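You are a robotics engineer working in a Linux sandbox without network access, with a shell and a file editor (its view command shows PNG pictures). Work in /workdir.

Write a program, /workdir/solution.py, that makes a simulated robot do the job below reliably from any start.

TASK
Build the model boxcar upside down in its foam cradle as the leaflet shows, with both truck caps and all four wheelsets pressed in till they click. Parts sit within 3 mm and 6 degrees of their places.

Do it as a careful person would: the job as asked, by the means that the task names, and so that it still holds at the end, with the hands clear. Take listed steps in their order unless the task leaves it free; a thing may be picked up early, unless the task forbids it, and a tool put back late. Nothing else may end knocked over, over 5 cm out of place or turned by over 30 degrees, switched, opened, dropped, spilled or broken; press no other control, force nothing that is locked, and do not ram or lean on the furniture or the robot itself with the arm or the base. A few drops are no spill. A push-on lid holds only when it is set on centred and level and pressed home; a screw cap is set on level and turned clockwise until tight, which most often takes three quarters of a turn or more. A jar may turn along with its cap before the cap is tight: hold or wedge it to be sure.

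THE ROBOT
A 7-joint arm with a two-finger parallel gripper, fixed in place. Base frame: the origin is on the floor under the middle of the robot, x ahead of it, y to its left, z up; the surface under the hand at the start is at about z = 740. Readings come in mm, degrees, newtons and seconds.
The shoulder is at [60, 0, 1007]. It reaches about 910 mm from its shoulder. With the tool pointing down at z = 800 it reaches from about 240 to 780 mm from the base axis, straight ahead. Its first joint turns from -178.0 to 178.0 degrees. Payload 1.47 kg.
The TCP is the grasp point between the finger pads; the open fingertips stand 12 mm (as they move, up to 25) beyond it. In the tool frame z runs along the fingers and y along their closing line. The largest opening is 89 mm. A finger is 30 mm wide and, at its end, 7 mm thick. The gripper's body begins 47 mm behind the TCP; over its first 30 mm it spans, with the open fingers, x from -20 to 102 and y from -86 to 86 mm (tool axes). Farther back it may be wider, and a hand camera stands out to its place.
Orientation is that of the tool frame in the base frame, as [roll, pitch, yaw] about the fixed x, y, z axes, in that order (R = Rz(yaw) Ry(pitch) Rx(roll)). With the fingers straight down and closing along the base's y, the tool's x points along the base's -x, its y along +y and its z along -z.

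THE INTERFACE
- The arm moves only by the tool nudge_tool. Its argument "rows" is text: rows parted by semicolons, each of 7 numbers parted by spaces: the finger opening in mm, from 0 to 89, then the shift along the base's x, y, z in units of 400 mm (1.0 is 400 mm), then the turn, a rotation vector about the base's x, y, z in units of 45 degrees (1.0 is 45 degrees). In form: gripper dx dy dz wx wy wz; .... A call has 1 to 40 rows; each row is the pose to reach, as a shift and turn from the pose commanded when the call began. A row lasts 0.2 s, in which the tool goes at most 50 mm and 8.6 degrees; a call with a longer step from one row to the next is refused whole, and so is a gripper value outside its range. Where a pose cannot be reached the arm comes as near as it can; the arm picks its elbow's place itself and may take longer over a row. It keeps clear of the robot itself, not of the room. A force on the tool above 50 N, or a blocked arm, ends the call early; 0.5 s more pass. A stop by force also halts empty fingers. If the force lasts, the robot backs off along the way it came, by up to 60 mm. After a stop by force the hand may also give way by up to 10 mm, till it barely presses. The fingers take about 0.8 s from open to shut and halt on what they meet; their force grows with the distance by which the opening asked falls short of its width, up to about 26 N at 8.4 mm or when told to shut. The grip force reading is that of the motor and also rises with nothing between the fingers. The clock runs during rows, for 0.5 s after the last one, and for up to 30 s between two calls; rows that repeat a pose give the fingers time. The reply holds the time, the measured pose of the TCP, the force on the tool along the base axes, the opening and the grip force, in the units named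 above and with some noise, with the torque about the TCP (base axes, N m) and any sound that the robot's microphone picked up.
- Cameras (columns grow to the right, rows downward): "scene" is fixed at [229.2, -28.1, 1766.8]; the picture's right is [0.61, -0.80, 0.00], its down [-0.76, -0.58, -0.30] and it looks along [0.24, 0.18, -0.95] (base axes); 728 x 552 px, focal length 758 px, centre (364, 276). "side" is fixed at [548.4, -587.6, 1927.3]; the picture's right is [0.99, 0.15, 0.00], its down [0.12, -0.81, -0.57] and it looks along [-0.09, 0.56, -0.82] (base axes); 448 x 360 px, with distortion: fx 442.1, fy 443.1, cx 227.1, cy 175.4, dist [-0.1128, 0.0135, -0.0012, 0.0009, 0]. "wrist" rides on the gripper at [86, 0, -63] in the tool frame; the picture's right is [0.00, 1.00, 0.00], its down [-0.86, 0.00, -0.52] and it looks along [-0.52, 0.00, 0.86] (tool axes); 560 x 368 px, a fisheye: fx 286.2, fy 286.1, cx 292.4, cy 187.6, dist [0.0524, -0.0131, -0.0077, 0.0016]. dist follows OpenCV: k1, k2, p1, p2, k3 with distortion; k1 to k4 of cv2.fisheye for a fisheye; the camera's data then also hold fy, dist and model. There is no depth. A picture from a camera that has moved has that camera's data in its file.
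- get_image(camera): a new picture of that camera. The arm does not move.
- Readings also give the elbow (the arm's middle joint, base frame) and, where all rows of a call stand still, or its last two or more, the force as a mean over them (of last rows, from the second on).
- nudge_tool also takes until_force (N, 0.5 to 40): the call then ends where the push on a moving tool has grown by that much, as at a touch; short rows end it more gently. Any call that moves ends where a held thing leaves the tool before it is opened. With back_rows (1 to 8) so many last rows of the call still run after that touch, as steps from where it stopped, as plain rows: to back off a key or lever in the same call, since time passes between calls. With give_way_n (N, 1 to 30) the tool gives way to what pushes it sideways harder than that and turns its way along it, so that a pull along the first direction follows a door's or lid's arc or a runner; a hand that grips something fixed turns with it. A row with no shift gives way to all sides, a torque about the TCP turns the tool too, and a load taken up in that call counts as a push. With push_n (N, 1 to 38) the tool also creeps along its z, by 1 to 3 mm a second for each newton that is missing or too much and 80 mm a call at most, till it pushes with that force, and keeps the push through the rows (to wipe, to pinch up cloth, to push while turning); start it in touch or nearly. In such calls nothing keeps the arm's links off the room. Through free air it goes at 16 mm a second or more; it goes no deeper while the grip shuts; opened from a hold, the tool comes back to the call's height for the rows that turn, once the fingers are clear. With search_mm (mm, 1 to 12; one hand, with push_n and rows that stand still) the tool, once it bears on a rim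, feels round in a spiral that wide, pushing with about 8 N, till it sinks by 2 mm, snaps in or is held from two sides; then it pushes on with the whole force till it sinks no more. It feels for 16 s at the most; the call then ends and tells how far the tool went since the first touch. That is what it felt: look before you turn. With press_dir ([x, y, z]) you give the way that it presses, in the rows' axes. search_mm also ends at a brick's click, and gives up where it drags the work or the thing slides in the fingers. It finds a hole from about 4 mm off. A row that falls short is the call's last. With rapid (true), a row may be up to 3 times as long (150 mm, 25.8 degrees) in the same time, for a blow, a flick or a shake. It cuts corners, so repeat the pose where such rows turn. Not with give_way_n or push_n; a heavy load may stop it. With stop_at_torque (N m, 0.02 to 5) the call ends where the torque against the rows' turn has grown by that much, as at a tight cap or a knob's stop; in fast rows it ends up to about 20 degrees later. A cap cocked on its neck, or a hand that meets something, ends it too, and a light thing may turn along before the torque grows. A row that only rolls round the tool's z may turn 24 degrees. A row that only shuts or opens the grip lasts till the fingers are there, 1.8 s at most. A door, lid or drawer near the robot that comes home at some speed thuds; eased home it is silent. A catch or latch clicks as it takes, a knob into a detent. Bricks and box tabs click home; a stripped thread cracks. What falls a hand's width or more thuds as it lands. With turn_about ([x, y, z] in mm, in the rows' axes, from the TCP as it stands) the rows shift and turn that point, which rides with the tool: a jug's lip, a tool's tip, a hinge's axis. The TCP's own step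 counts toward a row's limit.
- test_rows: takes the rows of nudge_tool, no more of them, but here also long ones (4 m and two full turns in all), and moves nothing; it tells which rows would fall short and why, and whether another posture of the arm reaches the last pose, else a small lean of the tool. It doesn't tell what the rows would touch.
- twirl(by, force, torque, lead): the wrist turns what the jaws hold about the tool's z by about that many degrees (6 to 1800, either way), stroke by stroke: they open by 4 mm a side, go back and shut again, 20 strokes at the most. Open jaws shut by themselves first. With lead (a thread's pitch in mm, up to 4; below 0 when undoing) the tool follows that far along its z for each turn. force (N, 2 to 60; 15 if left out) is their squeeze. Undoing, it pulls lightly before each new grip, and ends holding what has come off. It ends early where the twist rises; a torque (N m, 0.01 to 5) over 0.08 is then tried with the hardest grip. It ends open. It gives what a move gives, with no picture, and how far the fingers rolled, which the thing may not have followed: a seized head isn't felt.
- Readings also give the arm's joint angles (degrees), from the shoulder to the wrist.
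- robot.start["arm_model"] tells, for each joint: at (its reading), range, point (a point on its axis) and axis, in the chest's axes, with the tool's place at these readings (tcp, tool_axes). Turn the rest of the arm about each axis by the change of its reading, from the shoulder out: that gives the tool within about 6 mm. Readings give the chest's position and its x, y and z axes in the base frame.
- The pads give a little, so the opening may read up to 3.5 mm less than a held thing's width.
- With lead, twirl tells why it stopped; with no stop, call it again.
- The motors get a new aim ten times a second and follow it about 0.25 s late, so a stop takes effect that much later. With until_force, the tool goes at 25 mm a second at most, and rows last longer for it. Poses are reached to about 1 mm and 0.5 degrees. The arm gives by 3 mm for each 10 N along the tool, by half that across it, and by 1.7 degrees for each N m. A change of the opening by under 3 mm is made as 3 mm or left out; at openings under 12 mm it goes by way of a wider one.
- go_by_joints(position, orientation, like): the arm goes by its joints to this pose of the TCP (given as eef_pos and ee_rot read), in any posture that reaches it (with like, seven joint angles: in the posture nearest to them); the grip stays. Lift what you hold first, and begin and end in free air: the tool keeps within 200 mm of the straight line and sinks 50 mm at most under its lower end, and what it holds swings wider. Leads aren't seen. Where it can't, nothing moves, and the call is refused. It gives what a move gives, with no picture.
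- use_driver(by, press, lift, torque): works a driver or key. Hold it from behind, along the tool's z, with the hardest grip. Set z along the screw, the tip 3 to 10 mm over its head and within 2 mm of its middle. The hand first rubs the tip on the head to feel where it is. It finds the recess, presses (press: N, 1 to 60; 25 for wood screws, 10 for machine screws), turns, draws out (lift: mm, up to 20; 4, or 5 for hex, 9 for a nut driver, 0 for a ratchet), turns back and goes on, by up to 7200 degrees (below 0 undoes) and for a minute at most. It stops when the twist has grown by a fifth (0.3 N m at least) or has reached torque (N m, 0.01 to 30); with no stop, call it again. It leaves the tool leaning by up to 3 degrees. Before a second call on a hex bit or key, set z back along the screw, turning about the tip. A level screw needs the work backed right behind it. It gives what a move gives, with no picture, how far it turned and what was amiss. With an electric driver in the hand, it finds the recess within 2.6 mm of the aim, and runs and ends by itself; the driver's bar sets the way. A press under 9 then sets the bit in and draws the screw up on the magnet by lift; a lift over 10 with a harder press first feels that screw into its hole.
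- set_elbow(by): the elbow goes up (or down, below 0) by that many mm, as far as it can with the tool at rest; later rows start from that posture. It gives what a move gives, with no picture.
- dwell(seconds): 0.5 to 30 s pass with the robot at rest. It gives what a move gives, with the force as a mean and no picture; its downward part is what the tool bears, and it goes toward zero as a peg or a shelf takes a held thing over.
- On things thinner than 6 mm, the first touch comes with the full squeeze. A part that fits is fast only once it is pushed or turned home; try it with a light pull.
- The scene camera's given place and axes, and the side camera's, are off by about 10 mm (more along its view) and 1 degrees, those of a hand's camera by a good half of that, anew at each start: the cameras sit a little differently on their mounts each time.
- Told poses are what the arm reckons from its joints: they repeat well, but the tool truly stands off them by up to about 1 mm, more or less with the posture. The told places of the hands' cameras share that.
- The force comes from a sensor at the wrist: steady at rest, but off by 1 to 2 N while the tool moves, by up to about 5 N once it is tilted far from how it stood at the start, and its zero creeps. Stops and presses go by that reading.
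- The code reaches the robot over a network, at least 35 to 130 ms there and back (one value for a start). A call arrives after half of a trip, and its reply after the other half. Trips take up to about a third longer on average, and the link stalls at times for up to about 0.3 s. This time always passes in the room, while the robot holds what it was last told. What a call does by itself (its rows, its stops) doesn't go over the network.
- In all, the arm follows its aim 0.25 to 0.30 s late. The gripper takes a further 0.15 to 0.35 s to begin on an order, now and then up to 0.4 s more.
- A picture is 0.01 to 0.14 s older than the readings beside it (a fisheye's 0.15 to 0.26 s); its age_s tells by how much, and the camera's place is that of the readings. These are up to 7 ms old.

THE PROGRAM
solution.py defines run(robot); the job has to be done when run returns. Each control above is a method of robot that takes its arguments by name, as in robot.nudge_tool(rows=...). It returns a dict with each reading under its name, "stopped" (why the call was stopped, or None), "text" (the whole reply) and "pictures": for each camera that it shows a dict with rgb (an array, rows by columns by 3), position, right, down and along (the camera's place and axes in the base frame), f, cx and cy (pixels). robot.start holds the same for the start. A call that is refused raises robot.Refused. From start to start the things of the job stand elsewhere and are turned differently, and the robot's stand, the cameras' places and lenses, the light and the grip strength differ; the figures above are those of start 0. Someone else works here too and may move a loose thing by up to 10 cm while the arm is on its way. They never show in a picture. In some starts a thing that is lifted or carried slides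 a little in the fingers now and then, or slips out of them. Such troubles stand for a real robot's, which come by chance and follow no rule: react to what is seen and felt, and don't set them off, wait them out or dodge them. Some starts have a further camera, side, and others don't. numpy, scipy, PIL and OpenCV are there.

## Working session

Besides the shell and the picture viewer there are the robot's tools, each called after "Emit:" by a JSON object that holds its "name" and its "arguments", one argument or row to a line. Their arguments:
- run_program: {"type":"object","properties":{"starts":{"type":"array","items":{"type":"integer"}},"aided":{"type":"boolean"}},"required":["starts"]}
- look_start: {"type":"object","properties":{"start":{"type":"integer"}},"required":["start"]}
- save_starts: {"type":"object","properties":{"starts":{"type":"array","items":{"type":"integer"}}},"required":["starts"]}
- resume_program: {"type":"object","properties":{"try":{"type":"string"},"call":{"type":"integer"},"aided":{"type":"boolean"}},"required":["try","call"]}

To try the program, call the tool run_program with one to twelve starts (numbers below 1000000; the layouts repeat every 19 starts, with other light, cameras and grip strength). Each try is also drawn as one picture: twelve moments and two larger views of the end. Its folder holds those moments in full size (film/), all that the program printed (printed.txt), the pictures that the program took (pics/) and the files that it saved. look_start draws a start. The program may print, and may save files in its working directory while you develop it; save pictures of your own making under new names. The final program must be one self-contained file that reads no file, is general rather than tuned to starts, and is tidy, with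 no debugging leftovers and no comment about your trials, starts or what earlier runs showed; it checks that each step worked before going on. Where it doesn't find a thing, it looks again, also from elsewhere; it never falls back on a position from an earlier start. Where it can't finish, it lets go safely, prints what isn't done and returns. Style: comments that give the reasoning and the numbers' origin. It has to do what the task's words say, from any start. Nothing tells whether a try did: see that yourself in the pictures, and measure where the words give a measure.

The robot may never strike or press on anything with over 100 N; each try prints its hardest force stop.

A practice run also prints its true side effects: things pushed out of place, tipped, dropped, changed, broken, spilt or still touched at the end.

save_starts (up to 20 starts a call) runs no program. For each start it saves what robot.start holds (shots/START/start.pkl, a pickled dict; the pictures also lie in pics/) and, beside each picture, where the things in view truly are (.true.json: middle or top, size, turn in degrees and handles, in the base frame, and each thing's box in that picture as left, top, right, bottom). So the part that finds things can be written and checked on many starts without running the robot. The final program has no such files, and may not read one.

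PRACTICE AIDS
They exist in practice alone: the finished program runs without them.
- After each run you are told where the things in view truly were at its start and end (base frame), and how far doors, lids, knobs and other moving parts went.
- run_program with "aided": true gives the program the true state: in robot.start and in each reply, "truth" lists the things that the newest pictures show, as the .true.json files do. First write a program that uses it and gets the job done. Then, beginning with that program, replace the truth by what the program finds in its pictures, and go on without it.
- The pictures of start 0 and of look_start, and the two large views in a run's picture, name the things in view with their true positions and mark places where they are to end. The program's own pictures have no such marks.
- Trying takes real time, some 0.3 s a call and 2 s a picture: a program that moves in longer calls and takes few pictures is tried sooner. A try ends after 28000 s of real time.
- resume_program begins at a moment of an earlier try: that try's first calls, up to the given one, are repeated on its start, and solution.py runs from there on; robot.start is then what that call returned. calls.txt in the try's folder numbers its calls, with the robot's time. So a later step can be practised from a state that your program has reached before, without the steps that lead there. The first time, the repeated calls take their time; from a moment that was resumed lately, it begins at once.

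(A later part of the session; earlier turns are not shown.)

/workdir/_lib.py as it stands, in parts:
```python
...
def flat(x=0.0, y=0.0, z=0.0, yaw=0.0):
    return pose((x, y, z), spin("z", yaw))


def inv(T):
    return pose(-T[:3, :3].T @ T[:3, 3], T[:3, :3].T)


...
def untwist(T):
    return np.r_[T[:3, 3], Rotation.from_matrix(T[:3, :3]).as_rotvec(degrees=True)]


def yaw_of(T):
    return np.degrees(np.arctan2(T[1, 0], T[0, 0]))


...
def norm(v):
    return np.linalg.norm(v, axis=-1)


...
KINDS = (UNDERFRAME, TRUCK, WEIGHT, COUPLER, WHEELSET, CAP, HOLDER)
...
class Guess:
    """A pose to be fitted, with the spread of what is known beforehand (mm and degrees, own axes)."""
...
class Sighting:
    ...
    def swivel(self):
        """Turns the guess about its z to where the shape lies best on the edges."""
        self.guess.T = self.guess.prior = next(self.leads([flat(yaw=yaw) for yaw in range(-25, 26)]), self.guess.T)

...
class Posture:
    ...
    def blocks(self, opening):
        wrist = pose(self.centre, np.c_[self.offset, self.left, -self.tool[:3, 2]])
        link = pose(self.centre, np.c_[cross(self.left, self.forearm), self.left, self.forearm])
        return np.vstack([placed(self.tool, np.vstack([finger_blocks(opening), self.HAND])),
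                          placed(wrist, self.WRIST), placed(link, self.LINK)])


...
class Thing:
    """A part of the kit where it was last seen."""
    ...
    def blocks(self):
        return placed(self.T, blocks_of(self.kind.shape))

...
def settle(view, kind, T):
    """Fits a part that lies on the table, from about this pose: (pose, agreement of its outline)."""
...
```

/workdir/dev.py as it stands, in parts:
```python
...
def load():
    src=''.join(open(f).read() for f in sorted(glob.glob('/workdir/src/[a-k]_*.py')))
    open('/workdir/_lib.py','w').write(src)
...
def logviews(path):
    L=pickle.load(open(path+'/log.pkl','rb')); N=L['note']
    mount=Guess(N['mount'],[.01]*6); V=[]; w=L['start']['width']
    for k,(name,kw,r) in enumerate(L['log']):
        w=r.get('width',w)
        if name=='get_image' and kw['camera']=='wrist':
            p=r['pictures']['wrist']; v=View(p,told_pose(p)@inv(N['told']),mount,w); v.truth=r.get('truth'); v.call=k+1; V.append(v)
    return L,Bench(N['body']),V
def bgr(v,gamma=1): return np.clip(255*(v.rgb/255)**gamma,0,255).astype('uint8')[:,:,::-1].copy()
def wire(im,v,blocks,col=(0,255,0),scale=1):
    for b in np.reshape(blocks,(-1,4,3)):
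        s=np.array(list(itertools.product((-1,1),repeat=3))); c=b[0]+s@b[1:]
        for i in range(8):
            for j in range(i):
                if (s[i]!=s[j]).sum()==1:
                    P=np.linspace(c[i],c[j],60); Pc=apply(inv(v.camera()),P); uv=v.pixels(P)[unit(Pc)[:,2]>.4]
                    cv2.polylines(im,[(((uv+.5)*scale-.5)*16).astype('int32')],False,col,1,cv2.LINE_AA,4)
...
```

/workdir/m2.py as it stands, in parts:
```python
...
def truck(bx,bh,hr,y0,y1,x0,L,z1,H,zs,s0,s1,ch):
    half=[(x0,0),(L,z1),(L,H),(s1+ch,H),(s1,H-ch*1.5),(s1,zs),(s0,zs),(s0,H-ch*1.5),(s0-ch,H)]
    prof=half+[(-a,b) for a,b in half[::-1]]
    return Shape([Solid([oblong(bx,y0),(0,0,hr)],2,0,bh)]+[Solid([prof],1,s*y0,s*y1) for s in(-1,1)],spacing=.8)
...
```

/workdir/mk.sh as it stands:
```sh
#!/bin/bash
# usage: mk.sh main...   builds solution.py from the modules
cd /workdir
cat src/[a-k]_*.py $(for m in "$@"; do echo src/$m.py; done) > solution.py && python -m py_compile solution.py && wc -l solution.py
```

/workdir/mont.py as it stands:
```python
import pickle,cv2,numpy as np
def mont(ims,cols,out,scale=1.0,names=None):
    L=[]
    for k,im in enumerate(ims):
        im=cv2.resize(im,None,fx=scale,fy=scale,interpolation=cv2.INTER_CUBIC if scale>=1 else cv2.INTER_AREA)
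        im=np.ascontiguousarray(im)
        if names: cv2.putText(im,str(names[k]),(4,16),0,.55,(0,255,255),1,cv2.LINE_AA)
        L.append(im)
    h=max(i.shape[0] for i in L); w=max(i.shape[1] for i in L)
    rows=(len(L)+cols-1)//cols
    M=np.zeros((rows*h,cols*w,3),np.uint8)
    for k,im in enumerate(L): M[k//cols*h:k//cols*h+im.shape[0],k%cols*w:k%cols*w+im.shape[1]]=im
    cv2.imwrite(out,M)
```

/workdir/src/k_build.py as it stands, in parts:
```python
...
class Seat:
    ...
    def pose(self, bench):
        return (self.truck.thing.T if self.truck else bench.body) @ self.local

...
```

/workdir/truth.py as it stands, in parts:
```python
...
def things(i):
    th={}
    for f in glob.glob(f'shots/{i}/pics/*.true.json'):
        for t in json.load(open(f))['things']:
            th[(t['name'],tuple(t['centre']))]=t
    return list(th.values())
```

```bash
cd /workdir && cat src/k_build.py src/y5.py src/z_log.py
```

```text
# ---------------------------------------------------------------- picking up and setting down

TOUCH = 2.0  # N; open fingers fold from about 3 N on their tips


class Picker:
    """Gets a part of the wanted kind into the hand, square and upright."""

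    def __init__(self, pilot):
        self.pilot, self.arm, self.bench = pilot, pilot.arm, pilot.bench
        self.grasp, self.opening, self.last_seen = None, None, None

    def pick(self, kind):
        for _ in range(14):
            thing, grasps = self.choose(kind)
            self.last_seen = thing.middle()
            if not grasps:
                self.drag(thing)
            elif self.approach(thing, grasps) and self.close_on(thing):
                if self.grasp.fits:
                    return
                self.set_down()
        raise Trouble(f"the {kind.name} could not be picked up")

    def choose(self, kind):
        """The loose part of this kind that is surest and easiest to take, and its grasps."""
        if not self.bench.loose(kind):
            search(self.pilot, kind, self.last_seen)
        options = [(thing, ranked_grasps(thing, self.bench)) for thing in self.bench.loose(kind)]
        return min(options, key=lambda option: (option[1][0][0] if option[1] else 250)
                   + 2000 * max(0, 0.5 - option[0].score))

    def confirm(self, thing):
        """Has a close look at the part. Tells whether it still lies where it was last seen."""
        view, before = self.arm.look(), thing.T
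        notice(view, self.bench)
        T, agreement = settle(view, thing.kind, thing.T)
        dbg('approach', thing.kind.name, self.grasp, 'moved', untwist(inv(before) @ T), 'agree', round(agreement, 2), thing in self.bench.things)
        if agreement < 0.55 or thing not in self.bench.things:
            self.bench.forget(thing)
            return False
        thing.T = T
        return norm((T - before)[:3, 3]) < 8

    def drag(self, thing):
        """Pulls a part that the jaws can't get round out to open ground."""
        arm, pilot = self.arm, self.pilot
        if any(map(pilot.travel, itertools.islice(pilot.viewpoints(thing.middle(), 170), 4))):
            arm.jaws(89)
            if not self.confirm(thing):
                return
        for tool, shift in itertools.islice(drags(thing, self.bench), 4):
            if pilot.travel(tool @ flat(z=-12), 0):
                if arm.feel(-18 * UP * abs(tool[2, 2]), TOUCH):
                    # By the arm's give, 1.5 mm further down it bears with about 5 N.
                    arm.go(shifted(arm.aim, -1.5 * UP))
                    arm.go(shifted(arm.aim, shift), 5)
                    thing.T = shifted(thing.T, shift)
                dbg('drag', thing.kind.name, shift, arm.stopped, (arm.tool - tool)[:3, 3])
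                arm.rise(30, 8)
                return
        raise Trouble(f"the hand has no room to take the {thing.kind.name}")

    def approach(self, thing, grasps):
        """Hovers over the part and has a close look. Tells whether it still lies ready for that grasp."""
        arm, bench = self.arm, self.bench
        for _, self.grasp, self.opening in grasps:
            hover = self.grasp.tool(thing.T) @ flat(z=-HOVER)
            # Wide open, the fingers hide less.
            wide = self.pilot.gap(Posture(hover), 89, bench.blocks()) > 10
            if self.pilot.travel(hover, 89 if wide else self.opening):
                break
        else:
            raise Trouble(f"there is no clear way to the {thing.kind.name}")
        return self.confirm(thing) and room_for(self.grasp.tool(thing.T), self.opening, bench.blocks(without=[thing])) > -0.5

    def close_on(self, thing):
        """Goes down round the part, shuts the jaws and lifts. Tells whether the part came along."""
        arm, grasp = self.arm, self.grasp
        # The tips must not be lower than planned at any opening on the way to the grip.
        longest = max(tip_length(width) for width in np.linspace(grasp.grip.width, self.opening, 5))
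        goal = grasp.tool(thing.T) @ flat(z=tip_length(grasp.grip.width) - longest)
        way = goal[:3, 2]
        arm.jaws(self.opening)
        arm.go(goal @ flat(z=-26), 10)
        # For a thin part the table is felt for, as the arm may be a millimetre off in height.
        thin = grasp.depth < 4.5 and grasp.grip.floor < 1 and not grasp.rolls
        touched = arm.feel(way * (30 if thin else 26), TOUCH, 1.5)
        short = (goal - arm.tool)[:3, 3] @ way
        dbg('down', touched, round(short, 2))
        if short < 2.5:
            if touched:
                arm.go(arm.aim @ flat(z=tip_length(self.opening) - longest - 0.7))
            arm.jaws(0)
            dbg('shut', arm.width, grasp.grip.width)
            if grasp.grip.width - 3.5 < arm.width < grasp.span + 2.5:
                self.pilot.held, self.pilot.in_hand = thing, grasp.in_hand
                arm.rise(30, 8)
                return self.holds()
            arm.jaws(self.opening)
        arm.go(goal @ flat(z=-HOVER), 10)
        return False

    def holds(self):
        """Whether the part is still between the fingers. If it isn't, it has to be looked for."""
        pilot = self.pilot
        if pilot.held and self.arm.width < max(1.5, self.grasp.grip.width - 4):
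            dbg('LOST', pilot.held.kind.name, apply(inv(self.bench.frame), self.arm.tool[:3, 3]))
            self.last_seen = self.arm.tool[:3, 3]
            print('LOST', pilot.held.kind.name, len(self.arm.robot.log), apply(inv(self.bench.frame), self.arm.tool[:3, 3]))
            self.bench.forget(pilot.held)
            pilot.held = None
        return pilot.held is not None

    def spots(self):
        """Poses of the tool that put the held part on a free spot well within reach, the nearest first."""
        bench, grasp, thing = self.bench, self.grasp, self.pilot.held
        kind, obstacles = thing.kind, bench.blocks(without=[thing])
        points = bench.cells[::2, ::2].reshape(-1, 3)
        points = points[bench.over_table(points, 60) & (abs(norm((points - SHOULDER)[:, :2]) - 500) < 150)]
        heading = yaw_of(self.arm.aim @ grasp.in_hand)
        for point in sorted(points, key=lambda point: norm(point - self.arm.aim[:3, 3])):
            for turn in sorted(range(-180, 180, 30), key=abs):
                there = Thing(kind, flat(*point, heading + turn) @ flat(*-kind.middle[:2], -kind.low[2]))
                tool = there.T @ grasp.in_part
                if (clearance(placed(flat(z=20), there.blocks()), obstacles) > 20 and abs(Posture(tool).wind) < 140
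                        and clearance(there.blocks(), obstacles[1:]) > 20
                        and room_for(tool, grasp.span + 12, obstacles) > 3
                        and any(cost < 12 for cost, _, _ in ranked_grasps(there, bench, 12, [thing]))):
                    yield tool

    def set_down(self):
        """Puts the held part on the table, where there is room for a square and upright grasp."""
        arm, pilot, thing = self.arm, self.pilot, self.pilot.held
        for tool in itertools.islice(self.spots(), 4):
            if pilot.travel(shifted(tool, 10 * UP)):
                hit = arm.feel(-16 * UP, TOUCH)
                dbg('set down', apply(inv(self.bench.frame), tool[:3, 3]), hit, round((arm.tool - tool)[2, 3], 1), arm.width)
                thing.T, pilot.held = arm.tool @ inv(self.grasp.in_part), None
                arm.jaws(self.grasp.span + 12)
                arm.go(arm.aim @ flat(z=-HOVER), 10)
                self.last_seen = thing.middle()
                self.bench.forget(thing)
                return
            if not self.holds():
                return
        raise Trouble(f"there is no room to set the {thing.kind.name} down")


# ---------------------------------------------------------------- building

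class Seat:
    """A part's place: on the body, or in the truck of another seat.

    The lead is how far over its place the part first meets the post, the pins or the slots.
    The side is the end of the body over which the hand's camera stands while the part goes in.
    """

    def __init__(self, kind, local, lead, side, truck=None):
        self.kind, self.local, self.lead, self.side, self.truck = kind, local, lead, side, truck
        self.thing, self.clicked = None, False

    def pose(self, bench):
        return (self.truck.thing.T if self.truck else bench.body) @ self.local

    def __str__(self):
        end = "" if self.kind.count == 1 else " at the " + ("left" if self.side < 0 else "right") + " end"
        return self.kind.name + end


def leaflet_steps():
    """The seats in the leaflet's order."""
    def on_posts(kind, z):
        return [Seat(kind, flat(side * POST, 0, z, 90 - 90 * side), POST_HEIGHT - z, side) for side in SIDES]

    trucks = on_posts(TRUCK, PLATE + RING)
    return [Seat(WEIGHT, flat(), 6, -1), Seat(UNDERFRAME, flat(), POST_HEIGHT, -1),
            *on_posts(COUPLER, PLATE), *trucks, *on_posts(CAP, PLATE + RING + BOLSTER),
            *(Seat(WHEELSET, flat(end * SLOT, 0, AXLE), 6.5, truck.side, truck) for truck in trucks for end in SIDES)]


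# How far a part may rest over its place when it is let go. A cap goes its last 1.2 mm only as it
# clicks. With a wheelset, the fingertips meet the side frames 1.7 mm before the pins are down.
SHORTFALL = {CAP: 1.2, WHEELSET: 1.7}


class Builder:
    def __init__(self, pilot):
        self.pilot, self.arm, self.bench = pilot, pilot.arm, pilot.bench
        self.picker, self.seats = Picker(pilot), leaflet_steps()

    def build(self):
        for seat in self.seats:
            for _ in range(5):
                if not seat.thing:
                    self.picker.pick(seat.kind)
                    self.arm.heard.clear()
                    self.put_in(seat)
                if self.check(seat) and (seat.kind not in SHORTFALL or self.click_home(seat)):
                    break
            else:
                raise Trouble(f"the {seat} would not go home")
            snap(self.pilot)
        for seat in self.seats:
            if seat.kind is TRUCK:
                self.square(seat)

    def unfinished(self):
        return [str(seat) for seat in self.seats if not seat.thing or (seat.kind in SHORTFALL and not seat.clicked)]

    # ---- measuring

    def fit_scene(self, view, side, extra):
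        """Fits the model so far and one more sighting to a picture, each thing hiding the others."""
        bench = self.bench
        view.slack = Guess(np.eye(4), [0.7, 0.7, 0.15, 0.05, 0.05, 0.15])
        body = Sighting(view, BODY, Guess(bench.body, [1e-3] * 6))
        parts = {seat: Sighting(view, seat.kind.shape, Guess(seat.thing.T, [0.3, 0.3, 0.05, 0.05, 0.05, 0.3]))
                 for seat in self.seats if seat.thing and seat.kind is not WEIGHT}
        everything = [body, *parts.values(), *extra]
        for sighting in everything:
            sighting.screens = [other for other in everything if other is not sighting]
        # A truck swivels freely on its post, and takes its wheelsets along.
        trucks = [seat for seat in parts if seat.kind is TRUCK and seat.side == side]
        for truck in trucks:
            parts[truck].guess.spread[5] = 3
            parts[truck].swivel()
            for seat in parts:
                if seat.truck is truck:
                    parts[seat].guess = Guess(parts[truck].guess.T @ seat.local, [0.5, 0.5, 0.5, 1, 0.05, 2])
        fit(everything, [view.slack] + [sighting.guess for sighting in everything], (4, 3, 2, 1.5, 1.5))
        for truck in trucks:
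            if parts[truck].agreement() > 0.5:
                T, nominal = parts[truck].guess.T, truck.pose(bench)
                truck.thing.T = flat(*T[:2, 3], nominal[2, 3], yaw_of(T))
                for seat in parts:
                    if seat.truck is truck:
                        seat.thing.T = seat.pose(bench)
        NOTE.setdefault('fits', []).append((len(self.arm.robot.log), view.slack.T, [(s.guess.T, t.kind.name) for t, s in parts.items()], extra[0].guess.T if extra else None, extra and [k.name for k in KINDS if k.shape is extra[0].shape][0], extra and extra[0].held))
        self.dev = 'slack %s body %.2f truck %s' % (untwist(view.slack.T)[[0, 1, 2, 5]], body.agreement(), [(round(wrap(yaw_of(t.thing.T) - yaw_of(bench.body), 180), 1), round(parts[t].agreement(), 2)) for t in trucks])

    def measure(self, seat):
        """Fits the held part and the model in one picture: the tool's pose as the model sees it."""
        view = self.arm.look()
        held = fit_in_hand(view, seat.kind, self.picker.grasp.in_hand)
        self.fit_scene(view, seat.side, [held])
        dbg('measure', self.dev, 'hand', untwist(inv(self.picker.grasp.in_hand) @ held.guess.T), round(held.agreement(), 2))
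        self.pilot.in_hand = held.guess.T
        return view.tool @ view.slack.T

    # ---- putting a part in

    def tool_at(self, seat):
        """The tool's pose that has the held part in its seat, with the camera beyond the body's end."""
        T, in_hand = seat.pose(self.bench), self.pilot.in_hand
        heading = yaw_of(self.bench.body) + 90 - 90 * seat.side
        if seat.kind is CAP:
            return flat(*T[:3, 3], heading - yaw_of(inv(in_hand))) @ inv(in_hand)
        tools = [T @ flat(yaw=yaw) @ inv(in_hand) for yaw in range(0, 360, seat.kind.period)]
        return min(tools, key=lambda tool: abs(wrap(yaw_of(tool) - heading)))

    def line_up(self, seat):
        """Brings the part to 3 mm over where it may first touch. Returns the way from there into the seat."""
        arm, lags = self.arm, []
        for attempt in range(4):
            arm.follow([arm.aim] * 2)
            if not self.picker.holds():
                return None
            seen = self.measure(seat)
            # In the arm's own reckoning; it settles a few tenths of a millimetre off its aim.
            home = arm.tool @ inv(seen) @ self.tool_at(seat)
            lags.append(untwist(inv(arm.aim) @ arm.tool))
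            goal = shifted(home, (seat.lead + 3) * UP) @ twist(-np.mean(lags, axis=0))
            off = untwist(inv(arm.tool) @ home)
            dbg('off', off)
            reach = max(seat.kind.high[0], 20)
            if attempt and np.hypot(off[0], abs(off[1]) + reach * np.radians(abs(off[5]))) < 0.6:
                break
            # Steps of under half a millimetre are not followed, so each correction comes from above.
            arm.follow([shifted(goal, k * UP) for k in (3, 3, 1.5, 0)])
        return home

    def put_in(self, seat):
        """Carries the held part to its seat and lowers it in. One that won't go in is put back on the table."""
        arm, pilot, picker = self.arm, self.pilot, self.picker
        if not pilot.travel(shifted(self.tool_at(seat), (seat.lead + 8) * UP)) and picker.holds():
            raise Trouble(f"there is no clear way to the seat of the {seat}")
        for attempt in range(4):
            home = self.line_up(seat)
            if home is None:
                return
            # A coupler that lands on the post would soon swing in the jaws.
            arm.feel((home - arm.tool)[2, 3] * UP - 3 * UP, TOUCH if seat.kind is COUPLER else 4)
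            short = (arm.tool - home)[2, 3] - SHORTFALL.get(seat.kind, 0)
            dbg('sunk', seat, round(short, 2))
            # Once it is well on the post, a part finds the rest of its way by itself.
            allowed = max(2.2, seat.lead / 2 - 1)
            if short > allowed and attempt and seat.kind not in (WHEELSET, COUPLER) and picker.holds():
                arm.push(8, search_mm=2.5)
                short = (arm.tool - home)[2, 3] - SHORTFALL.get(seat.kind, 0)
                dbg('search', round(short, 2))
                arm.aim = arm.tool
            if not picker.holds():
                return
            if short < allowed:
                seat.thing, pilot.held = pilot.held, None
                seat.thing.T, seat.thing.fitted = seat.pose(self.bench), True
                arm.jaws(picker.grasp.grip.width + 8)
                arm.rise(25, 6)
                return
            arm.go(shifted(arm.aim, ((home - arm.tool)[2, 3] + seat.lead + 6) * UP), 4)
        picker.set_down()

    def over(self, T, side, height):
        """The upright tool over this place of the model, with the camera beyond that end."""
        heading = yaw_of(self.bench.body) + 90 - 90 * side
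        return pose(T[:3, 3] + height * UP, downward(heading + wrap(yaw_of(T) - heading, 180)))

    def check(self, seat):
        """Looks whether the part lies in its seat, and keeps the books on it."""
        T, kind = seat.pose(self.bench), seat.kind
        if not seat.thing and norm((self.picker.last_seen - T[:3, 3])[:2]) > 15:
            return False
        where = self.over(T @ flat(40), -seat.side, 65) if kind is COUPLER else self.over(T, seat.side, 65)
        if not self.pilot.travel(where, 70):
            raise Trouble(f"the {seat} could not be looked at")
        view, thing, seat.thing = self.arm.look(), seat.thing, None
        guess = Guess(T, [0.5, 0.5, 1.5, 1, 0.1 if kind is WHEELSET else 1, 3])
        part = Sighting(view, kind.shape, guess)
        if kind is TRUCK:
            part.swivel()
        self.fit_scene(view, seat.side, [part])
        off = untwist(inv(seat.pose(self.bench)) @ guess.T)
        dbg('check', seat, self.dev, off, round(part.agreement(), 2))
        # Heights are seen only to about 2 mm. A part that has to click is then felt for anyway.
        seen = part.agreement() > 0.5 and norm(off[:3] * [1, 1, 0.7]) < 2.5 and norm(off[3:5]) < 4
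        if seen or thing and kind in SHORTFALL:
            self.bench.forget(thing)
            seat.thing = Thing(kind, seat.pose(self.bench) @ flat(*off[:2] * seen, 0, off[5] * seen), fitted=True)
            self.bench.things.append(seat.thing)
            return True
        self.bench.forget(thing)
        return False

    # ---- pressing

    def click_home(self, seat):
        """Presses with the shut fingers, which are rigid, harder step by step and no more than to the click."""
        arm, T = self.arm, seat.pose(self.bench)
        if seat.kind is CAP:
            T, top = flat(*T[:3, 3], yaw_of(self.bench.body)), CAP.high[2]
        else:
            # The 30 mm fingertips lie across the axle, moved out from the cap by 7 mm to clear it.
            T, top = T @ flat(7 * np.sign(seat.local[0, 3])), 2.25
        home = self.over(T, seat.side, top + tip_length(0))
        if not (self.pilot.travel(shifted(home, 14 * UP), 0) and arm.feel(-18 * UP, TOUCH)):
            return False
        short = (arm.tool - home)[2, 3]
        for force in np.arange(8, 28, 1.5) if short < 3.5 else ():
            arm.push(force)
            if {"snap", "click"} & set(arm.heard):
                seat.clicked = True
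                break
        dbg('press', seat, round(short, 1), force if short < 3.5 else None, arm.heard, round((arm.tool - home)[2, 3], 1))
        arm.ease_off(32)
        if "pop" in arm.heard and seat.truck:
            # From about 20 N on an axle, the truck levers its cap off.
            cap = next(other for other in self.seats if other.kind is CAP and other.side == seat.side)
            cap.clicked = False
            arm.heard.clear()
            if not self.click_home(cap):
                raise Trouble(f"the {cap} came off")
        return seat.clicked

    def square(self, seat):
        """Turns a truck back in line with the body, by closing the jaws on its side frames."""
        arm = self.arm
        for _ in range(3):
            self.pilot.travel(self.over(seat.pose(self.bench), seat.side, 65), 70)
            self.fit_scene(arm.look(), seat.side, [])
            dbg('final', self.dev)
            if abs(wrap(yaw_of(seat.thing.T) - yaw_of(self.bench.body), 180)) < 2:
                return
            goal = self.over(seat.pose(self.bench), seat.side, 7 + tip_length(48))
            arm.go(shifted(goal, 22 * UP), 10)
            arm.feel(-22 * UP, TOUCH, 2)
            arm.jaws(44)
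            dbg('square', arm.width, arm.force if 0 else '')
            arm.jaws(70)
            arm.rise(30, 8)
def run(robot):
    arm = Arm(robot)
    pilot, found = locate_body(arm)
    survey(pilot, found)
    bench = pilot.bench
    NOTE['body'] = bench.body; NOTE['mount'] = arm.mount.T; NOTE['told'] = arm.told_mount; NOTE['leaflet'] = bench.leaflet
    dbg('things', [(t.kind.name[:7], round(t.score, 2)) for t in bench.things], bench.leaflet is not None)
    snap(pilot)
    b = Builder(pilot)
    try:
        b.build()
    except Trouble as e:
        print('TROUBLE', e, len(b.unfinished()))


# ---- development only
import pickle, time, traceback
NOTE = {}; _LOG = []
np.set_printoptions(precision=2, suppress=True, linewidth=200, legacy='1.25')
class Logged:
    def __init__(self, robot):
        self.robot, self.start, self.Refused, self.log = robot, robot.start, robot.Refused, []
    def __getattr__(self, name):
        def call(**kw):
            r = getattr(self.robot, name)(**kw)
            self.log.append((name, kw, r))
            return r
        return call
_out = open('dev.txt', 'w')
def dbg(*a):
    print(len(_LOG[0].log), *a, file=_out); _out.flush()
_run = run
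def run(robot):
    r = Logged(robot); _LOG.append(r); t = time.process_time()
    try:
        _run(r)
    finally:
        print('cpu', round(time.process_time() - t), 'calls', len(r.log), 'pics', sum(n == 'get_image' for n, _, _ in r.log))
        pickle.dump(dict(start=r.start, log=r.log, note=NOTE), open('log.pkl', 'wb'))
def snap(pilot):
    NOTE.setdefault('states', []).append((len(pilot.arm.robot.log), [(t.kind.name, t.T, t.score, t.fitted) for t in pilot.bench.things]))
```

```bash
cd /workdir; cat dev.py; cat state.py; ls v runs | head -150
```

```text
import pickle,sys,glob
ns={}
def load():
    src=''.join(open(f).read() for f in sorted(glob.glob('/workdir/src/[a-k]_*.py')))
    open('/workdir/_lib.py','w').write(src)
load()
from _lib import *
from mont import mont
def mount_of(start):
    T=pose(start['eef_pos'],Rotation.from_euler('xyz',start['ee_rot'],degrees=True).as_matrix())
    return inv(T)@told_pose(start['pictures']['wrist'])
def draw(sightings,scale=3,gamma=.7,crop=True,margin=15):
    v=sightings[0].view
    im=np.clip(255*(v.rgb/255)**gamma,0,255).astype('uint8')[:,:,::-1]
    im=cv2.resize(im,None,fx=scale,fy=scale,interpolation=cv2.INTER_CUBIC)
    U=[]
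    for s in sightings:
        s.outline(); U.append(s.uv)
        for q,o in zip(s.uv,s.outer):
            cv2.circle(im,tuple((((q+.5)*scale-.5)*16).astype(int).tolist()),12,(0,255,0) if o else (255,255,0),-1,cv2.LINE_AA,4)
    U=np.vstack(U)
    if crop and len(U):
        a=np.maximum(U.min(0)-margin,0); b=U.max(0)+margin
        im=im[int(a[1]*scale):int(b[1]*scale),int(a[0]*scale):int(b[0]*scale)]
    return im
def shapefit(make,par,free,sightings,guesses,reaches=(4,3,2,1.5,1.5,1.2),sp=1.0):
    """joint fit of shape parameters and poses"""
    par=dict(par); p0=dict(par)
    at={g:slice(6*k,6*k+6) for k,g in enumerate(guesses)}; n=6*len(guesses); m=len(free)
    for reach in reaches:
        sh=make(**par); shs=[make(**{**par,k:par[k]+1e-4}) for k in free]
        H=np.diag(np.concatenate([g.spread**-2.0 for g in guesses]+[np.ones(m)/sp**2]))
        b=H@np.concatenate([untwist(inv(g.T)@g.prior) for g in guesses]+[[p0[k]-par[k] for k in free]])
        R=[]
        for s in sightings:
            mine=getattr(s,'vary',True)
            if mine: s.shape=sh
            s.match(reach)
            r,w,sl=s.equations(.8*reach)
            J=np.zeros((len(r),n+m))
            for g,K in sl.items():
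                if g in at: J[:,at[g]]=K
            T=s.in_camera(); eye=inv(T)[:3,3]
            if mine:
              for j,s2 in enumerate(shs):
                E=s2.all_edges(eye)
                if len(E)!=len(sh.all_edges(eye)): print('count',free[j]); continue
                J[:,n+j]=((s.view.project(apply(T,E[s.index,0]))-s.uv)*s.normals).sum(1)*1e4
            H+=J.T@(J*w[:,None]); b+=J.T@(w*r); R.append((r,w))
        d=np.linalg.solve(H,b)
        for g in guesses: g.T=g.T@twist(d[at[g]])
        for j,k in enumerate(free): par[k]+=d[n+j]
    sd=np.sqrt(np.diag(np.linalg.inv(H)))
    r=np.concatenate([x[0] for x in R]); w=np.concatenate([x[1] for x in R])
    print('rms',np.sqrt((r*r*w).sum()/w.sum()).round(3),' '.join('%s=%.2f(%.2f)'%(k,par[k],sd[n+j]) for j,k in enumerate(free)))
    sh=make(**par)
    for s in sightings:
        if getattr(s,'vary',True): s.shape=sh
    return par
np.set_printoptions(precision=2,suppress=True,linewidth=180)
NAMES={'steel weight':WEIGHT,'underframe':UNDERFRAME,'knuckle coupler':COUPLER,'truck frame':TRUCK,'truck cap':CAP,'wheelset':WHEELSET}
def true_things(truth):
    out=[]
    for t in (truth['things'] if isinstance(truth,dict) else truth):
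        k=NAMES.get(t['name'])
        if k: 
            T=flat(*t['centre'],t['yaw'])@pose(-k.middle); out.append(Thing(k,T))
    return out
def logviews(path):
    L=pickle.load(open(path+'/log.pkl','rb')); N=L['note']
    mount=Guess(N['mount'],[.01]*6); V=[]; w=L['start']['width']
    for k,(name,kw,r) in enumerate(L['log']):
        w=r.get('width',w)
        if name=='get_image' and kw['camera']=='wrist':
            p=r['pictures']['wrist']; v=View(p,told_pose(p)@inv(N['told']),mount,w); v.truth=r.get('truth'); v.call=k+1; V.append(v)
    return L,Bench(N['body']),V
def bgr(v,gamma=1): return np.clip(255*(v.rgb/255)**gamma,0,255).astype('uint8')[:,:,::-1].copy()
def wire(im,v,blocks,col=(0,255,0),scale=1):
    for b in np.reshape(blocks,(-1,4,3)):
        s=np.array(list(itertools.product((-1,1),repeat=3))); c=b[0]+s@b[1:]
        for i in range(8):
            for j in range(i):
                if (s[i]!=s[j]).sum()==1:
                    P=np.linspace(c[i],c[j],60); Pc=apply(inv(v.camera()),P); uv=v.pixels(P)[unit(Pc)[:,2]>.4]
                    cv2.polylines(im,[(((uv+.5)*scale-.5)*16).astype('int32')],False,col,1,cv2.LINE_AA,4)
def recal(L,b,V):
    N=L['note']; mount=Guess(N['told'],[8,8,8,.6,.6,.6]); mount.T=N['mount'].copy()
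    for v in V: v.mount=mount; v.slack=Guess(np.eye(4),[.4,.4,.4,.05,.05,.05])
    g=Guess(b.body,[30,30,.001,.001,.001,10]); S=[Sighting(v,BODY,g) for v in V]
    fit(S,[g,mount]+[v.slack for v in V],(3,3,2,1.5,1.5)); b.set_body(g.T); return [round(s.agreement(),2) for s in S]
def measured(path,call):
    """sightings as fitted in the run at this call"""
    L=pickle.load(open(path+'/log.pkl','rb')) if isinstance(path,str) else path
    N=L['note']; K={k.name:k for k in KINDS}
    c,slack,things,held,kind,isheld=[f for f in N['fits'] if f[0]==call][0]
    p=L['log'][c-1][2]['pictures']['wrist']; w=[r['width'] for _,_,r in L['log'][:c] if 'width' in r][-1]
    v=View(p,told_pose(p)@inv(N['told']),Guess(N['mount'],[.01]*6),w); v.slack.T=slack
    S=[Sighting(v,BODY,Guess(N['body'],[1e-3]*6))]+[Sighting(v,K[n].shape,Guess(T,[.3,.3,.05,.05,.05,1])) for T,n in things]
    if held is not None: S.append(Sighting(v,K[kind].shape,Guess(held,[3,.3,.5,.3,1,1]),held=bool(isheld)))
    for s in S: s.screens=[o for o in S if o is not s]
    return S
"""usage: state.py RUN CALL -> src/y_state.py with restore(robot) (dev only)"""
import sys,pickle,numpy as np
run,call=sys.argv[1],int(sys.argv[2])
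L=pickle.load(open(run+'/log.pkl','rb')); N=L['note']
r=lambda T:'None' if T is None else 'np.array(%s)'%np.round(T,7).tolist()
S=[s for s in N.get('states',[]) if s[0]<=call]
things=S[-1][1] if S else []
open('src/y_state.py','w').write(f'''
def restore(robot):
    if 'wrist' not in robot.start['pictures']: robot.start['pictures']['wrist'] = robot.get_image(camera='wrist')['pictures']['wrist']
    arm = Arm(robot); arm.told_mount = {r(N['told'])}; arm.mount = Guess({r(N['mount'])}, [.01] * 6)
    bench = Bench({r(N['body'])}); bench.leaflet = {r(N['leaflet'])}
    K = {{k.name: k for k in KINDS}}
    for n, T, score, fitted in [{', '.join('(%r, %s, %.2f, %r)'%(n,r(T),s,f) for n,T,s,f in things)}]:
        bench.things.append(Thing(K[n], T, score)); bench.things[-1].fitted = fitted
    NOTE['body'] = bench.body; NOTE['mount'] = arm.mount.T; NOTE['told'] = arm.told_mount; NOTE['leaflet'] = bench.leaflet
    return Pilot(arm, bench)
''')
runs:
002_start11
003_start0
004_start0
005_start0
006_start0
006_start10
007_start20
007_start21
007_start22
007_start24
007_start27
007_start28
007_start31
007_start32
007_start34
007_start35
008_start15
009_start15
010_start15
011_start15
012_start38
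012_start40
012_start43
012_start53
013_start53
014_start53
015_start58
015_start60
015_start61
015_start63
015_start64
015_start65
015_start66
015_start67
015_start68
015_start69
015_start70
015_start71
016_start58
020_start40
020_start53
020_start58
020_start60
020_start61
020_start63
020_start64
020_start65
020_start66
020_start69
020_start70
020_start71

v:
a.png
a.py
b.png
cases.pkl
ik.py
knocks.py
m0.png
m1.png
m2.png
ref.pkl
slides.py
solution_012.py
```

View /workdir/start0/pics/000_scene.png

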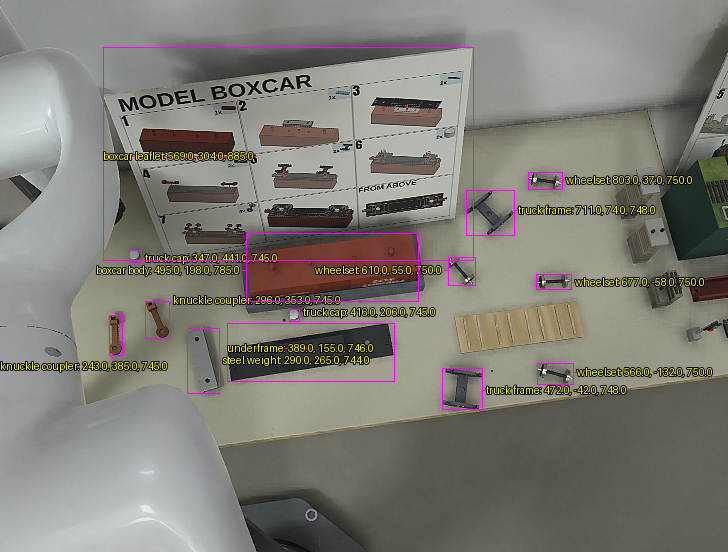

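```bash
cd /workdir && python - <<'E'
import re
p='src/k_build.py'; s=open(p).read()
s=s.replace("""                T, nominal = parts[truck].guess.T, truck.pose(bench)
                truck.thing.T = flat(*T[:2, 3], nominal[2, 3], yaw_of(T))
""","""                truck.settle(parts[truck].guess.T, bench)
""")
s=s.replace("""            parts[truck].guess.spread[5] = 3
            parts[truck].swivel()
""","""            T = flat(*truck.pose(bench)[:3, 3], yaw_of(truck.thing.T))
            parts[truck].guess = Guess(T, [0.1, 0.1, 0.05, 0.05, 0.05, 3])
            parts[truck].swivel()
""")
s=s.replace("""            seat.thing = Thing(kind, seat.pose(self.bench) @ flat(*off[:2] * seen, 0, off[5] * seen), fitted=True)
            self.bench.things.append(seat.thing)
""","""            seat.thing = Thing(kind, seat.pose(self.bench), fitted=True)
            self.bench.things.append(seat.thing)
            if seen:
                seat.settle(guess.T, self.bench)
""")
s=s.replace("""    def __str__(self):
        end =""","""    def settle(self, seen, bench):
        \"\"\"Notes how the part was seen to sit. Its hole leaves it half a millimetre of play at most.\"\"\"
        off = untwist(inv(self.pose(bench)) @ seen)
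        self.thing.T = self.pose(bench) @ flat(*off[:2] * min(1, 0.5 / norm(off[:2])), 0, off[5])

    def __str__(self):
        end =""")
open(p,'w').write(s)
E
./mk.sh y5 z_log; cat v/knocks.py; python v/knocks.py runs/015; python v/knocks.py runs/020; grep -h "drag\|LOST" runs/020_*/dev.txt; python -c "
import json;d=json.load(open('/workdir/shots/100/pics/000_scene.true.json'));print(d if len(str(d))<1500 else str(d)[:1500])"
```

```text
1898 solution.py
import pickle,glob,re,collections,sys
for f in sorted(glob.glob(sys.argv[1]+'*/log.pkl')):
    L=pickle.load(open(f,'rb')); out=[]
    for i,(n,kw,r) in enumerate(L['log']):
        t=[k[:12]+k[-5:] for k in r if 'leant' in k or 'out of reach' in k]+[w for w in ('blocked','left the tool') if w in str(r.get('stopped'))]
        if t: out.append((i+1,*t))
    if out: print(f.split('/')[1],len(out),out[:4])
015_start58 6 [(143, 'left the tool'), (180, 'out of reachm can'), (204, 'out of reachm can'), (218, 'out of reachm can')]
015_start60 8 [(1, 'out of reachm can'), (43, 'left the tool'), (57, 'the forearm  44 N', 'blocked'), (59, 'the forearm  13 N', 'left the tool')]
015_start61 1 [(123, 'left the tool')]
015_start63 8 [(1, 'out of reachm can'), (9, 'out of reachm can'), (47, 'out of reachm can'), (57, 'out of reachm can')]
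015_start64 20 [(2, 'the wrist le 16 N', 'blocked'), (4, 'the wrist le 54 N', 'blocked'), (6, 'the wrist le 14 N', 'blocked'), (8, 'the wrist le 41 N', 'blocked')]
015_start65 1 [(1, 'out of reachm can')]
015_start66 3 [(138, 'left the tool'), (168, 'out of reachm can'), (178, 'out of reachm can')]
015_start67 1 [(32, 'out of reachm can')]
015_start68 3 [(402, 'out of reachm can'), (407, 'out of reachm can'), (416, 'out of reachm can')]
015_start69 6 [(1, 'out of reachm can'), (6, 'out of reachm can'), (25, 'out of reachm can'), (29, 'out of reachm can')]
020_start40 10 [(8, 'out of reachm can'), (24, 'out of reachm can'), (69, 'left the tool'), (168, 'out of reachm can')]
020_start53 6 [(30, 'out of reachm can'), (34, 'out of reachm can'), (153, 'out of reachm can'), (362, 'out of reachm can')]
020_start58 6 [(36, 'out of reachm can'), (217, 'out of reachm can'), (229, 'out of reachm can'), (358, 'out of reachm can')]
020_start60 11 [(1, 'out of reachm can'), (17, 'out of reachm can'), (30, 'out of reachm can'), (34, 'out of reachm can')]
020_start61 6 [(23, 'out of reachm can'), (139, 'out of reachm can'), (172, 'out of reachm can'), (195, 'out of reachm can')]
020_start63 7 [(1, 'out of reachm can'), (6, 'out of reachm can'), (10, 'out of reachm can'), (26, 'out of reachm can')]
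020_start64 13 [(27, 'out of reachm can'), (31, 'out of reachm can'), (61, 'out of reachm can'), (73, 'out of reachm can')]
020_start65 4 [(1, 'out of reachm can'), (24, 'out of reachm can'), (166, 'out of reachm can'), (180, 'out of reachm can')]
020_start66 4 [(98, 'out of reachm can'), (160, 'out of reachm can'), (236, 'out of reachm can'), (241, 'out of reachm can')]
020_start69 7 [(1, 'out of reachm can'), (6, 'out of reachm can'), (28, 'out of reachm can'), (191, 'out of reachm can')]
020_start70 3 [(115, 'out of reachm can'), (132, 'left the tool'), (409, 'out of reachm can')]
020_start71 5 [(23, 'out of reachm can'), (62, 'out of reachm can'), (179, 'out of reachm can'), (286, 'out of reachm can')]
69 LOST underframe [ -0.77  -0.01 121.26]
88 drag underframe [-72.44  19.41   0.  ] None [-73.07  19.29   0.89]
170 LOST coupler [130.81 -99.84 116.76]
368 LOST truck frame [359.6  -28.91  58.36]
49 drag steel weight [-75.   0.   0.] None [-75.99  -0.12   0.44]
89 LOST underframe [ -0.09  -5.88 121.76]
126 drag coupler [-75.   0.   0.] None [-80.14  -0.39  -2.08]
141 drag coupler [-75.   0.   0.] None [-75.29   0.01  -0.07]
132 LOST coupler [ -9.28 -87.    71.76]
{'time_s': 0.0, 'things': [{'name': 'steel weight', 'centre': [597.0, 409.0, 744.0], 'size': [86.0, 22.0, 9.0], 'yaw': -87.0, 'tilt': 0, 'foot_top_z': [740.0, 749.0], 'box': [164, 242, 210, 267]}, {'name': 'underframe', 'centre': [372.0, 210.0, 746.0], 'size': [226.0, 46.0, 13.0], 'yaw': 78.0, 'tilt': 0, 'foot_top_z': [740.0, 753.0], 'box': [262, 319, 306, 344]}, {'name': 'knuckle coupler', 'centre': [425.0, 54.0, 745.0], 'size': [54.0, 17.0, 11.0], 'yaw': 131.0, 'tilt': 0, 'foot_top_z': [740.0, 751.0], 'box': [375, 268, 392, 293]}, {'name': 'truck frame', 'centre': [635.0, -291.0, 748.0], 'size': [50.0, 48.0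, 16.0], 'yaw': 101.0, 'tilt': 0, 'foot_top_z': [740.0, 756.0], 'box': [487, 126, 520, 156]}, {'name': 'knuckle coupler', 'centre': [457.0, 135.0, 745.0], 'size': [54.0, 17.0, 11.0], 'yaw': -121.0, 'tilt': 0, 'foot_top_z': [740.0, 751.0], 'box': [326, 271, 353, 283]}, {'name': 'truck frame', 'centre': [534.0, -162.0, 748.0], 'size': [50.0, 48.0, 16.0], 'yaw': 113.0, 'tilt': 0, 'foot_top_z': [740.0, 756.0], 'box': [448, 183, 482, 215]}, {'name': 'truck cap', 'centre': [419.0, 368.0, 745.0], 'size': [14.0, 14.0, 11.0], 'yaw': -22.0, 'tilt': 0, 'foot_top_z': [740.0, 751.0]}, {'name': 'wheelset', 'centre': [421.0, -154.0, 752.0], 'size': [21.0, 50.0, 21.0], 'yaw': -102.0, 'tilt': 35, 'foot_top_z': [734.0, 770.0], 'box': [476, 237, 489, 261]}, {'name': 'wheelset', 'centre': [368.0, -64.0, 750.0], 'size': [21.0, 50.0, 21.0], 'yaw': 39.0, 'tilt': 0, 'foot_top_z': [740.0, 761.0],
```

```bash
cd /workdir && cat > v/losses.py <<'E'
import pickle,glob,sys,numpy as np
for f in sorted(sum((glob.glob('runs/'+a+'*/log.pkl') for a in sys.argv[1:]),[])):
    L=pickle.load(open(f,'rb')); log=L['log']; B=L['note'].get('body'); 
    tg=None; w0=None; picks=0; out=[]
    for i,(n,kw,r) in enumerate(log):
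        if 'width' not in r: continue
        op=float(kw['rows'].split()[0]) if n=='nudge_tool' else None
        if op==0 and r['width']>1.5 and tg is None: tg=r['time_s']; w0=r['width']; picks+=1
        elif tg is not None and op==0 and r['width']<1.5 or tg is not None and 'left the tool' in str(r['stopped']):
            p=(np.linalg.inv(B)@np.r_[r['eef_pos'],1])[:3]+[0,0,64]
            out.append((i+1,round(w0),round(r['time_s']-tg,1),p.round().tolist(),r.get('heard'))); tg=None
        elif op: tg=None
    print(f.split('/')[1],picks,out)
E
python v/losses.py 012 013 015 020
```

```text
012_start38 14 []
012_start40 2 [(67, 30, 5.4, [-0.0, -45.0, 122.0], None)]
012_start43 9 []
012_start53 13 [(179, 17, 10.3, [-80.0, 0.0, 116.0], None)]
015_start58 16 [(143, 17, 6.0, [80.0, -80.0, 116.0], None)]
015_start60 2 [(43, 22, 1.5, [-252.0, 76.0, 59.0], None), (59, 22, 9.5, [-257.0, 33.0, 37.0], None)]
015_start61 4 [(123, 17, 7.5, [-79.0, -0.0, 116.0], None)]
015_start63 4 [(130, 17, 12.3, [-79.0, -0.0, 112.0], None)]
015_start64 0 []
015_start65 3 []
015_start66 4 [(138, 17, 7.2, [80.0, -67.0, 116.0], None)]
015_start67 14 []
015_start68 14 []
015_start69 15 [(165, 17, 2.3, [-17.0, -87.0, 63.0], None)]
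015_start70 13 []
015_start71 16 []
020_start40 19 [(69, 30, 6.3, [-1.0, -0.0, 121.0], None), (170, 12, 9.8, [131.0, -100.0, 117.0], None), (368, 48, 1.5, [360.0, -29.0, 58.0], None)]
020_start53 16 []
020_start58 15 []
020_start60 2 [(89, 30, 11.5, [-0.0, -6.0, 122.0], None)]
020_start61 13 []
020_start63 13 []
020_start64 12 []
020_start65 12 []
020_start66 19 []
020_start69 14 []
020_start70 15 [(132, 54, 4.8, [-9.0, -87.0, 72.0], None)]
020_start71 14 []
```

```bash
cd /workdir && python - <<'E'
import pickle,numpy as np
for run,c in (('020_start40',69),('020_start60',89),('012_start40',67),('020_start70',132),('020_start40',170),('020_start40',368)):
    L=pickle.load(open(f'runs/{run}/log.pkl','rb')); B=L['note']['body']
    print(run)
    for i in range(c-4,c+1):
        n,kw,r=L['log'][i]
        if 'width' in r:
            p=(np.linalg.inv(B)@np.r_[r['eef_pos'],1])[:3]+[0,0,64]
            print('  ',i+1,n,len(kw.get('rows','').split(';')),r['time_s'],p.round(1),r['width'],r['contact_force'],r['stopped'],r.get('heard'))
    print(L['log'][c-1][2]['text'][:600] if run=='020_start60' else '')
E
```

```text
020_start40
   66 nudge_tool 3 139.4 [-167.4  -91.5   30.4] 30.0 [0.0, -0.9, 3.9] None None
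   67 nudge_tool 5 141.0 [-167.6  -91.3   60. ] 30.0 [-0.4, -0.1, -1.0] None None
   69 nudge_tool 21 145.7 [ -0.8  -0.  121.3] 0.0 [-0.1, -0.1, 0.0] stopped in row 21: the held thing left the tool; the commanded pose is now the measured one None
   70 nudge_tool 2 146.7 [-8.000e-01 -1.000e-01  1.213e+02] 0.0 [0.1, 0.0, -0.1] None None

020_start60
   86 nudge_tool 5 182.0 [   1.5 -156.    59.8] 30.1 [0.0, -0.1, -0.9] None None
   88 nudge_tool 36 190.1 [  0.7 -89.3 121.9] 30.1 [0.1, -0.2, -0.6] None None
   89 nudge_tool 9 191.9 [-1.000e-01 -5.900e+00  1.218e+02] 0.0 [0.0, -0.1, 0.0] stopped in row 7: the held thing left the tool; the commanded pose is now the measured one None
   90 nudge_tool 2 192.9 [-1.000e-01 -5.900e+00  1.219e+02] 0.0 [0.0, 0.0, -0.2] None None
time_s: 191.9
eef_pos: [526.3, 301.5, 861.3]
ee_rot: [-179.8, 0.1, 135.4]
contact_force: [0.0, -0.1, 0.0]
wrist_torque: [0.0, 0.0, 0.0]
width: 0.0
gripper_force: 22.1
joint angles: [58.0, 25.5, -28.4, 104.6, 14.5, 53.7, -112.1]
elbow: [170.1, 128.9, 1251.9]
joints allow a turn about the tool's z of: [310.0, -70.0]
chest position: [-0.0, -0.2, 1007.0]
chest axes: [[1.0, 0.0, 0.0], [0.0, 1.0, 0.0], [0.0, 0.0, 1.0]]
stopped in row 7: the held thing left the tool; the commanded pose is now the measured one
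012_start40
   64 nudge_tool 3 126.3 [-168.   -91.    30.4] 30.0 [0.1, 0.0, -0.3] None None
   65 nudge_tool 5 127.9 [-168.6  -91.3   60.3] 30.0 [-0.2, 0.1, -0.5] None None
   67 nudge_tool 21 131.7 [ -0.2 -45.2 122.1] 0.0 [0.0, 0.2, 0.4] stopped in row 16: the held thing left the tool; the commanded pose is now the measured one None
   68 nudge_tool 2 132.7 [ -0.2 -45.  122.2] 0.0 [-0.1, 0.1, 0.0] None None

020_start70
   129 nudge_tool 3 251.4 [-14.  -65.6  23.6] 54.4 [-0.3, 0.3, 0.4] None None
   130 nudge_tool 5 253.1 [-14.1 -66.2  53.3] 54.4 [-0.4, 0.7, -0.6] None None
   132 nudge_tool 36 256.2 [ -9.3 -87.   71.8] 40.8 [-0.6, 0.2, -0.2] stopped in row 13: the held thing left the tool; the commanded pose is now the measured one None

020_start40
   167 nudge_tool 5 336.0 [-309.1    0.4   57. ] 12.0 [0.1, 0.4, 0.0] None None
   168 set_elbow 1 337.1 [-309.     0.4   56.8] 12.0 [0.1, 0.3, 0.2] None None
   170 nudge_tool 36 344.2 [130.8 -99.8 116.8] 0.0 [-0.1, 0.1, -0.5] stopped in row 31: the held thing left the tool; the commanded pose is now the measured one None
   171 nudge_tool 2 345.2 [130.7 -99.8 116.7] 0.0 [0.3, 0.0, -0.2] None None

020_start40
   365 nudge_tool 3 706.5 [359.3 -29.3  54. ] 60.1 [-0.2, -0.1, -0.1] None None
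   366 nudge_tool 18 710.8 [359.6 -29.   28.5] 60.1 [0.3, 0.1, -0.3] None None
   367 nudge_tool 3 712.4 [359.6 -29.   28.8] 48.1 [0.0, 0.3, -0.4] None None
   368 nudge_tool 5 713.9 [359.6 -28.9  58.4] 35.9 [0.3, -0.2, -0.4] stopped in row 5: the held thing left the tool; the commanded pose is now the measured one None
```

```bash
cd /workdir && cat t_grasp.py | head -50; tail -5 runs/020_start64/dev.txt; cat > v/a.py <<'E'
import sys; sys.path.insert(0,'/workdir')
from dev import *
L,b,V=logviews('runs/020_start64'); N=L['note']; b.leaflet=N['leaflet']
K={k.name:k for k in KINDS}
c,th=N['states'][-1]
for n,T,s,f in th:
    b.things.append(Thing(K[n],T,s,f))
    if not f: print(n,round(s,2),untwist(inv(b.frame)@T),T[:3,3])
v=V[-1]; im=bgr(v); im=cv2.resize(im,None,fx=2,fy=2)
for t in b.things:
    if not t.fitted: wire(im,v,t.blocks(),scale=2)
cv2.imwrite('v/a.png',im); print(v.call,len(L['log']))
E
python v/a.py
```

```text
from lay import *
def why(t,b):
    obs=b.blocks(without=[t]); best=[]
    for g in grasps_of(t.kind):
        best.append((room_for(g.tool(t.T),g.span+6,obs),g))
    r,g=max(best,key=lambda x:x[0]); tool=g.tool(t.T)
    H=Posture(tool).blocks(g.span+6)
    C=np.array([[clearance(H[i:i+1],obs[j:j+1]) for j in range(len(obs))] for i in range(len(H))])
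    i,j=np.unravel_index(C.argmin(),C.shape)
    return 'NONE %s %s yaw %d r %d room %.1f hand %d obst %d'%(t.kind.name,apply(inv(b.frame),t.middle())[:2].round(),wrap(yaw_of(t.T)-yaw_of(b.frame)),norm((t.middle()-SHOULDER)[:2]),r,i,j)
def full():
    from cases import truth_of
    ref=pickle.load(open('v/ref.pkl','rb')); B=layouts(); out={}
    for s in range(19):
        b=Bench(ref[s][0]); b.leaflet=[x.leaflet for k,x in B.items() if k%19==s and x.leaflet is not None][0]; b.things=truth_of(s); out[s]=b
    return out
if __name__=='__main__':
  for s,b in full().items():
    out=[];t0=time.time(); n=len(b.things)
    for kind in (WEIGHT,UNDERFRAME,COUPLER,TRUCK,CAP,WHEELSET):
        while any(t.kind is kind and not t.fitted for t in b.things):
            R=[(ranked_grasps(t,b),t) for t in b.things if t.kind is kind and not t.fitted]
            G,t=min(R,key=lambda x:x[0][0][0] if x[0] else 1e9)
            if not G: out.append(why(t,b))
            elif G[0][0]>25:
                g=G[0][1]; out.append('%s %s o%d c%d'%(t.kind.name[-7:],str(g).replace('turn ','').replace('tilt ','t').replace('slide ','s').replace('skew ','k'),G[0][2]-g.span,G[0][0]))
            b.things.remove(t)
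        for T in {WEIGHT:[flat()],UNDERFRAME:[flat()],TRUCK:[flat(80,0,7),flat(-80,0,7)],COUPLER:[flat(80,0,3.7),flat(-80,0,3.7,180)]}.get(kind,[]): b.things.append(Thing(kind,b.body@T,fitted=True))
    print(s,n,round(time.time()-t0,1),'; '.join(out))
404 off [ 0.43  0.37  9.62 -0.07  0.01  0.39]
406 sunk wheelset at the right end -0.08
412 check wheelset at the right end slack [ 0.8   0.75 -0.01 -0.1 ] body 0.87 truck [(0.1, 0.74)] [-0.14  0.27  0.18 -0.71  0.    0.05] 0.76
421 press wheelset at the right end -0.1 14.0 ['snap'] -1.9
426 search wheelset [285. -14.] 1
wheelset holder 0.79 [ 250.16 -110.53   -2.34    0.     -0.     -0.01] [629.55 -92.41 737.5 ]
426 426
```

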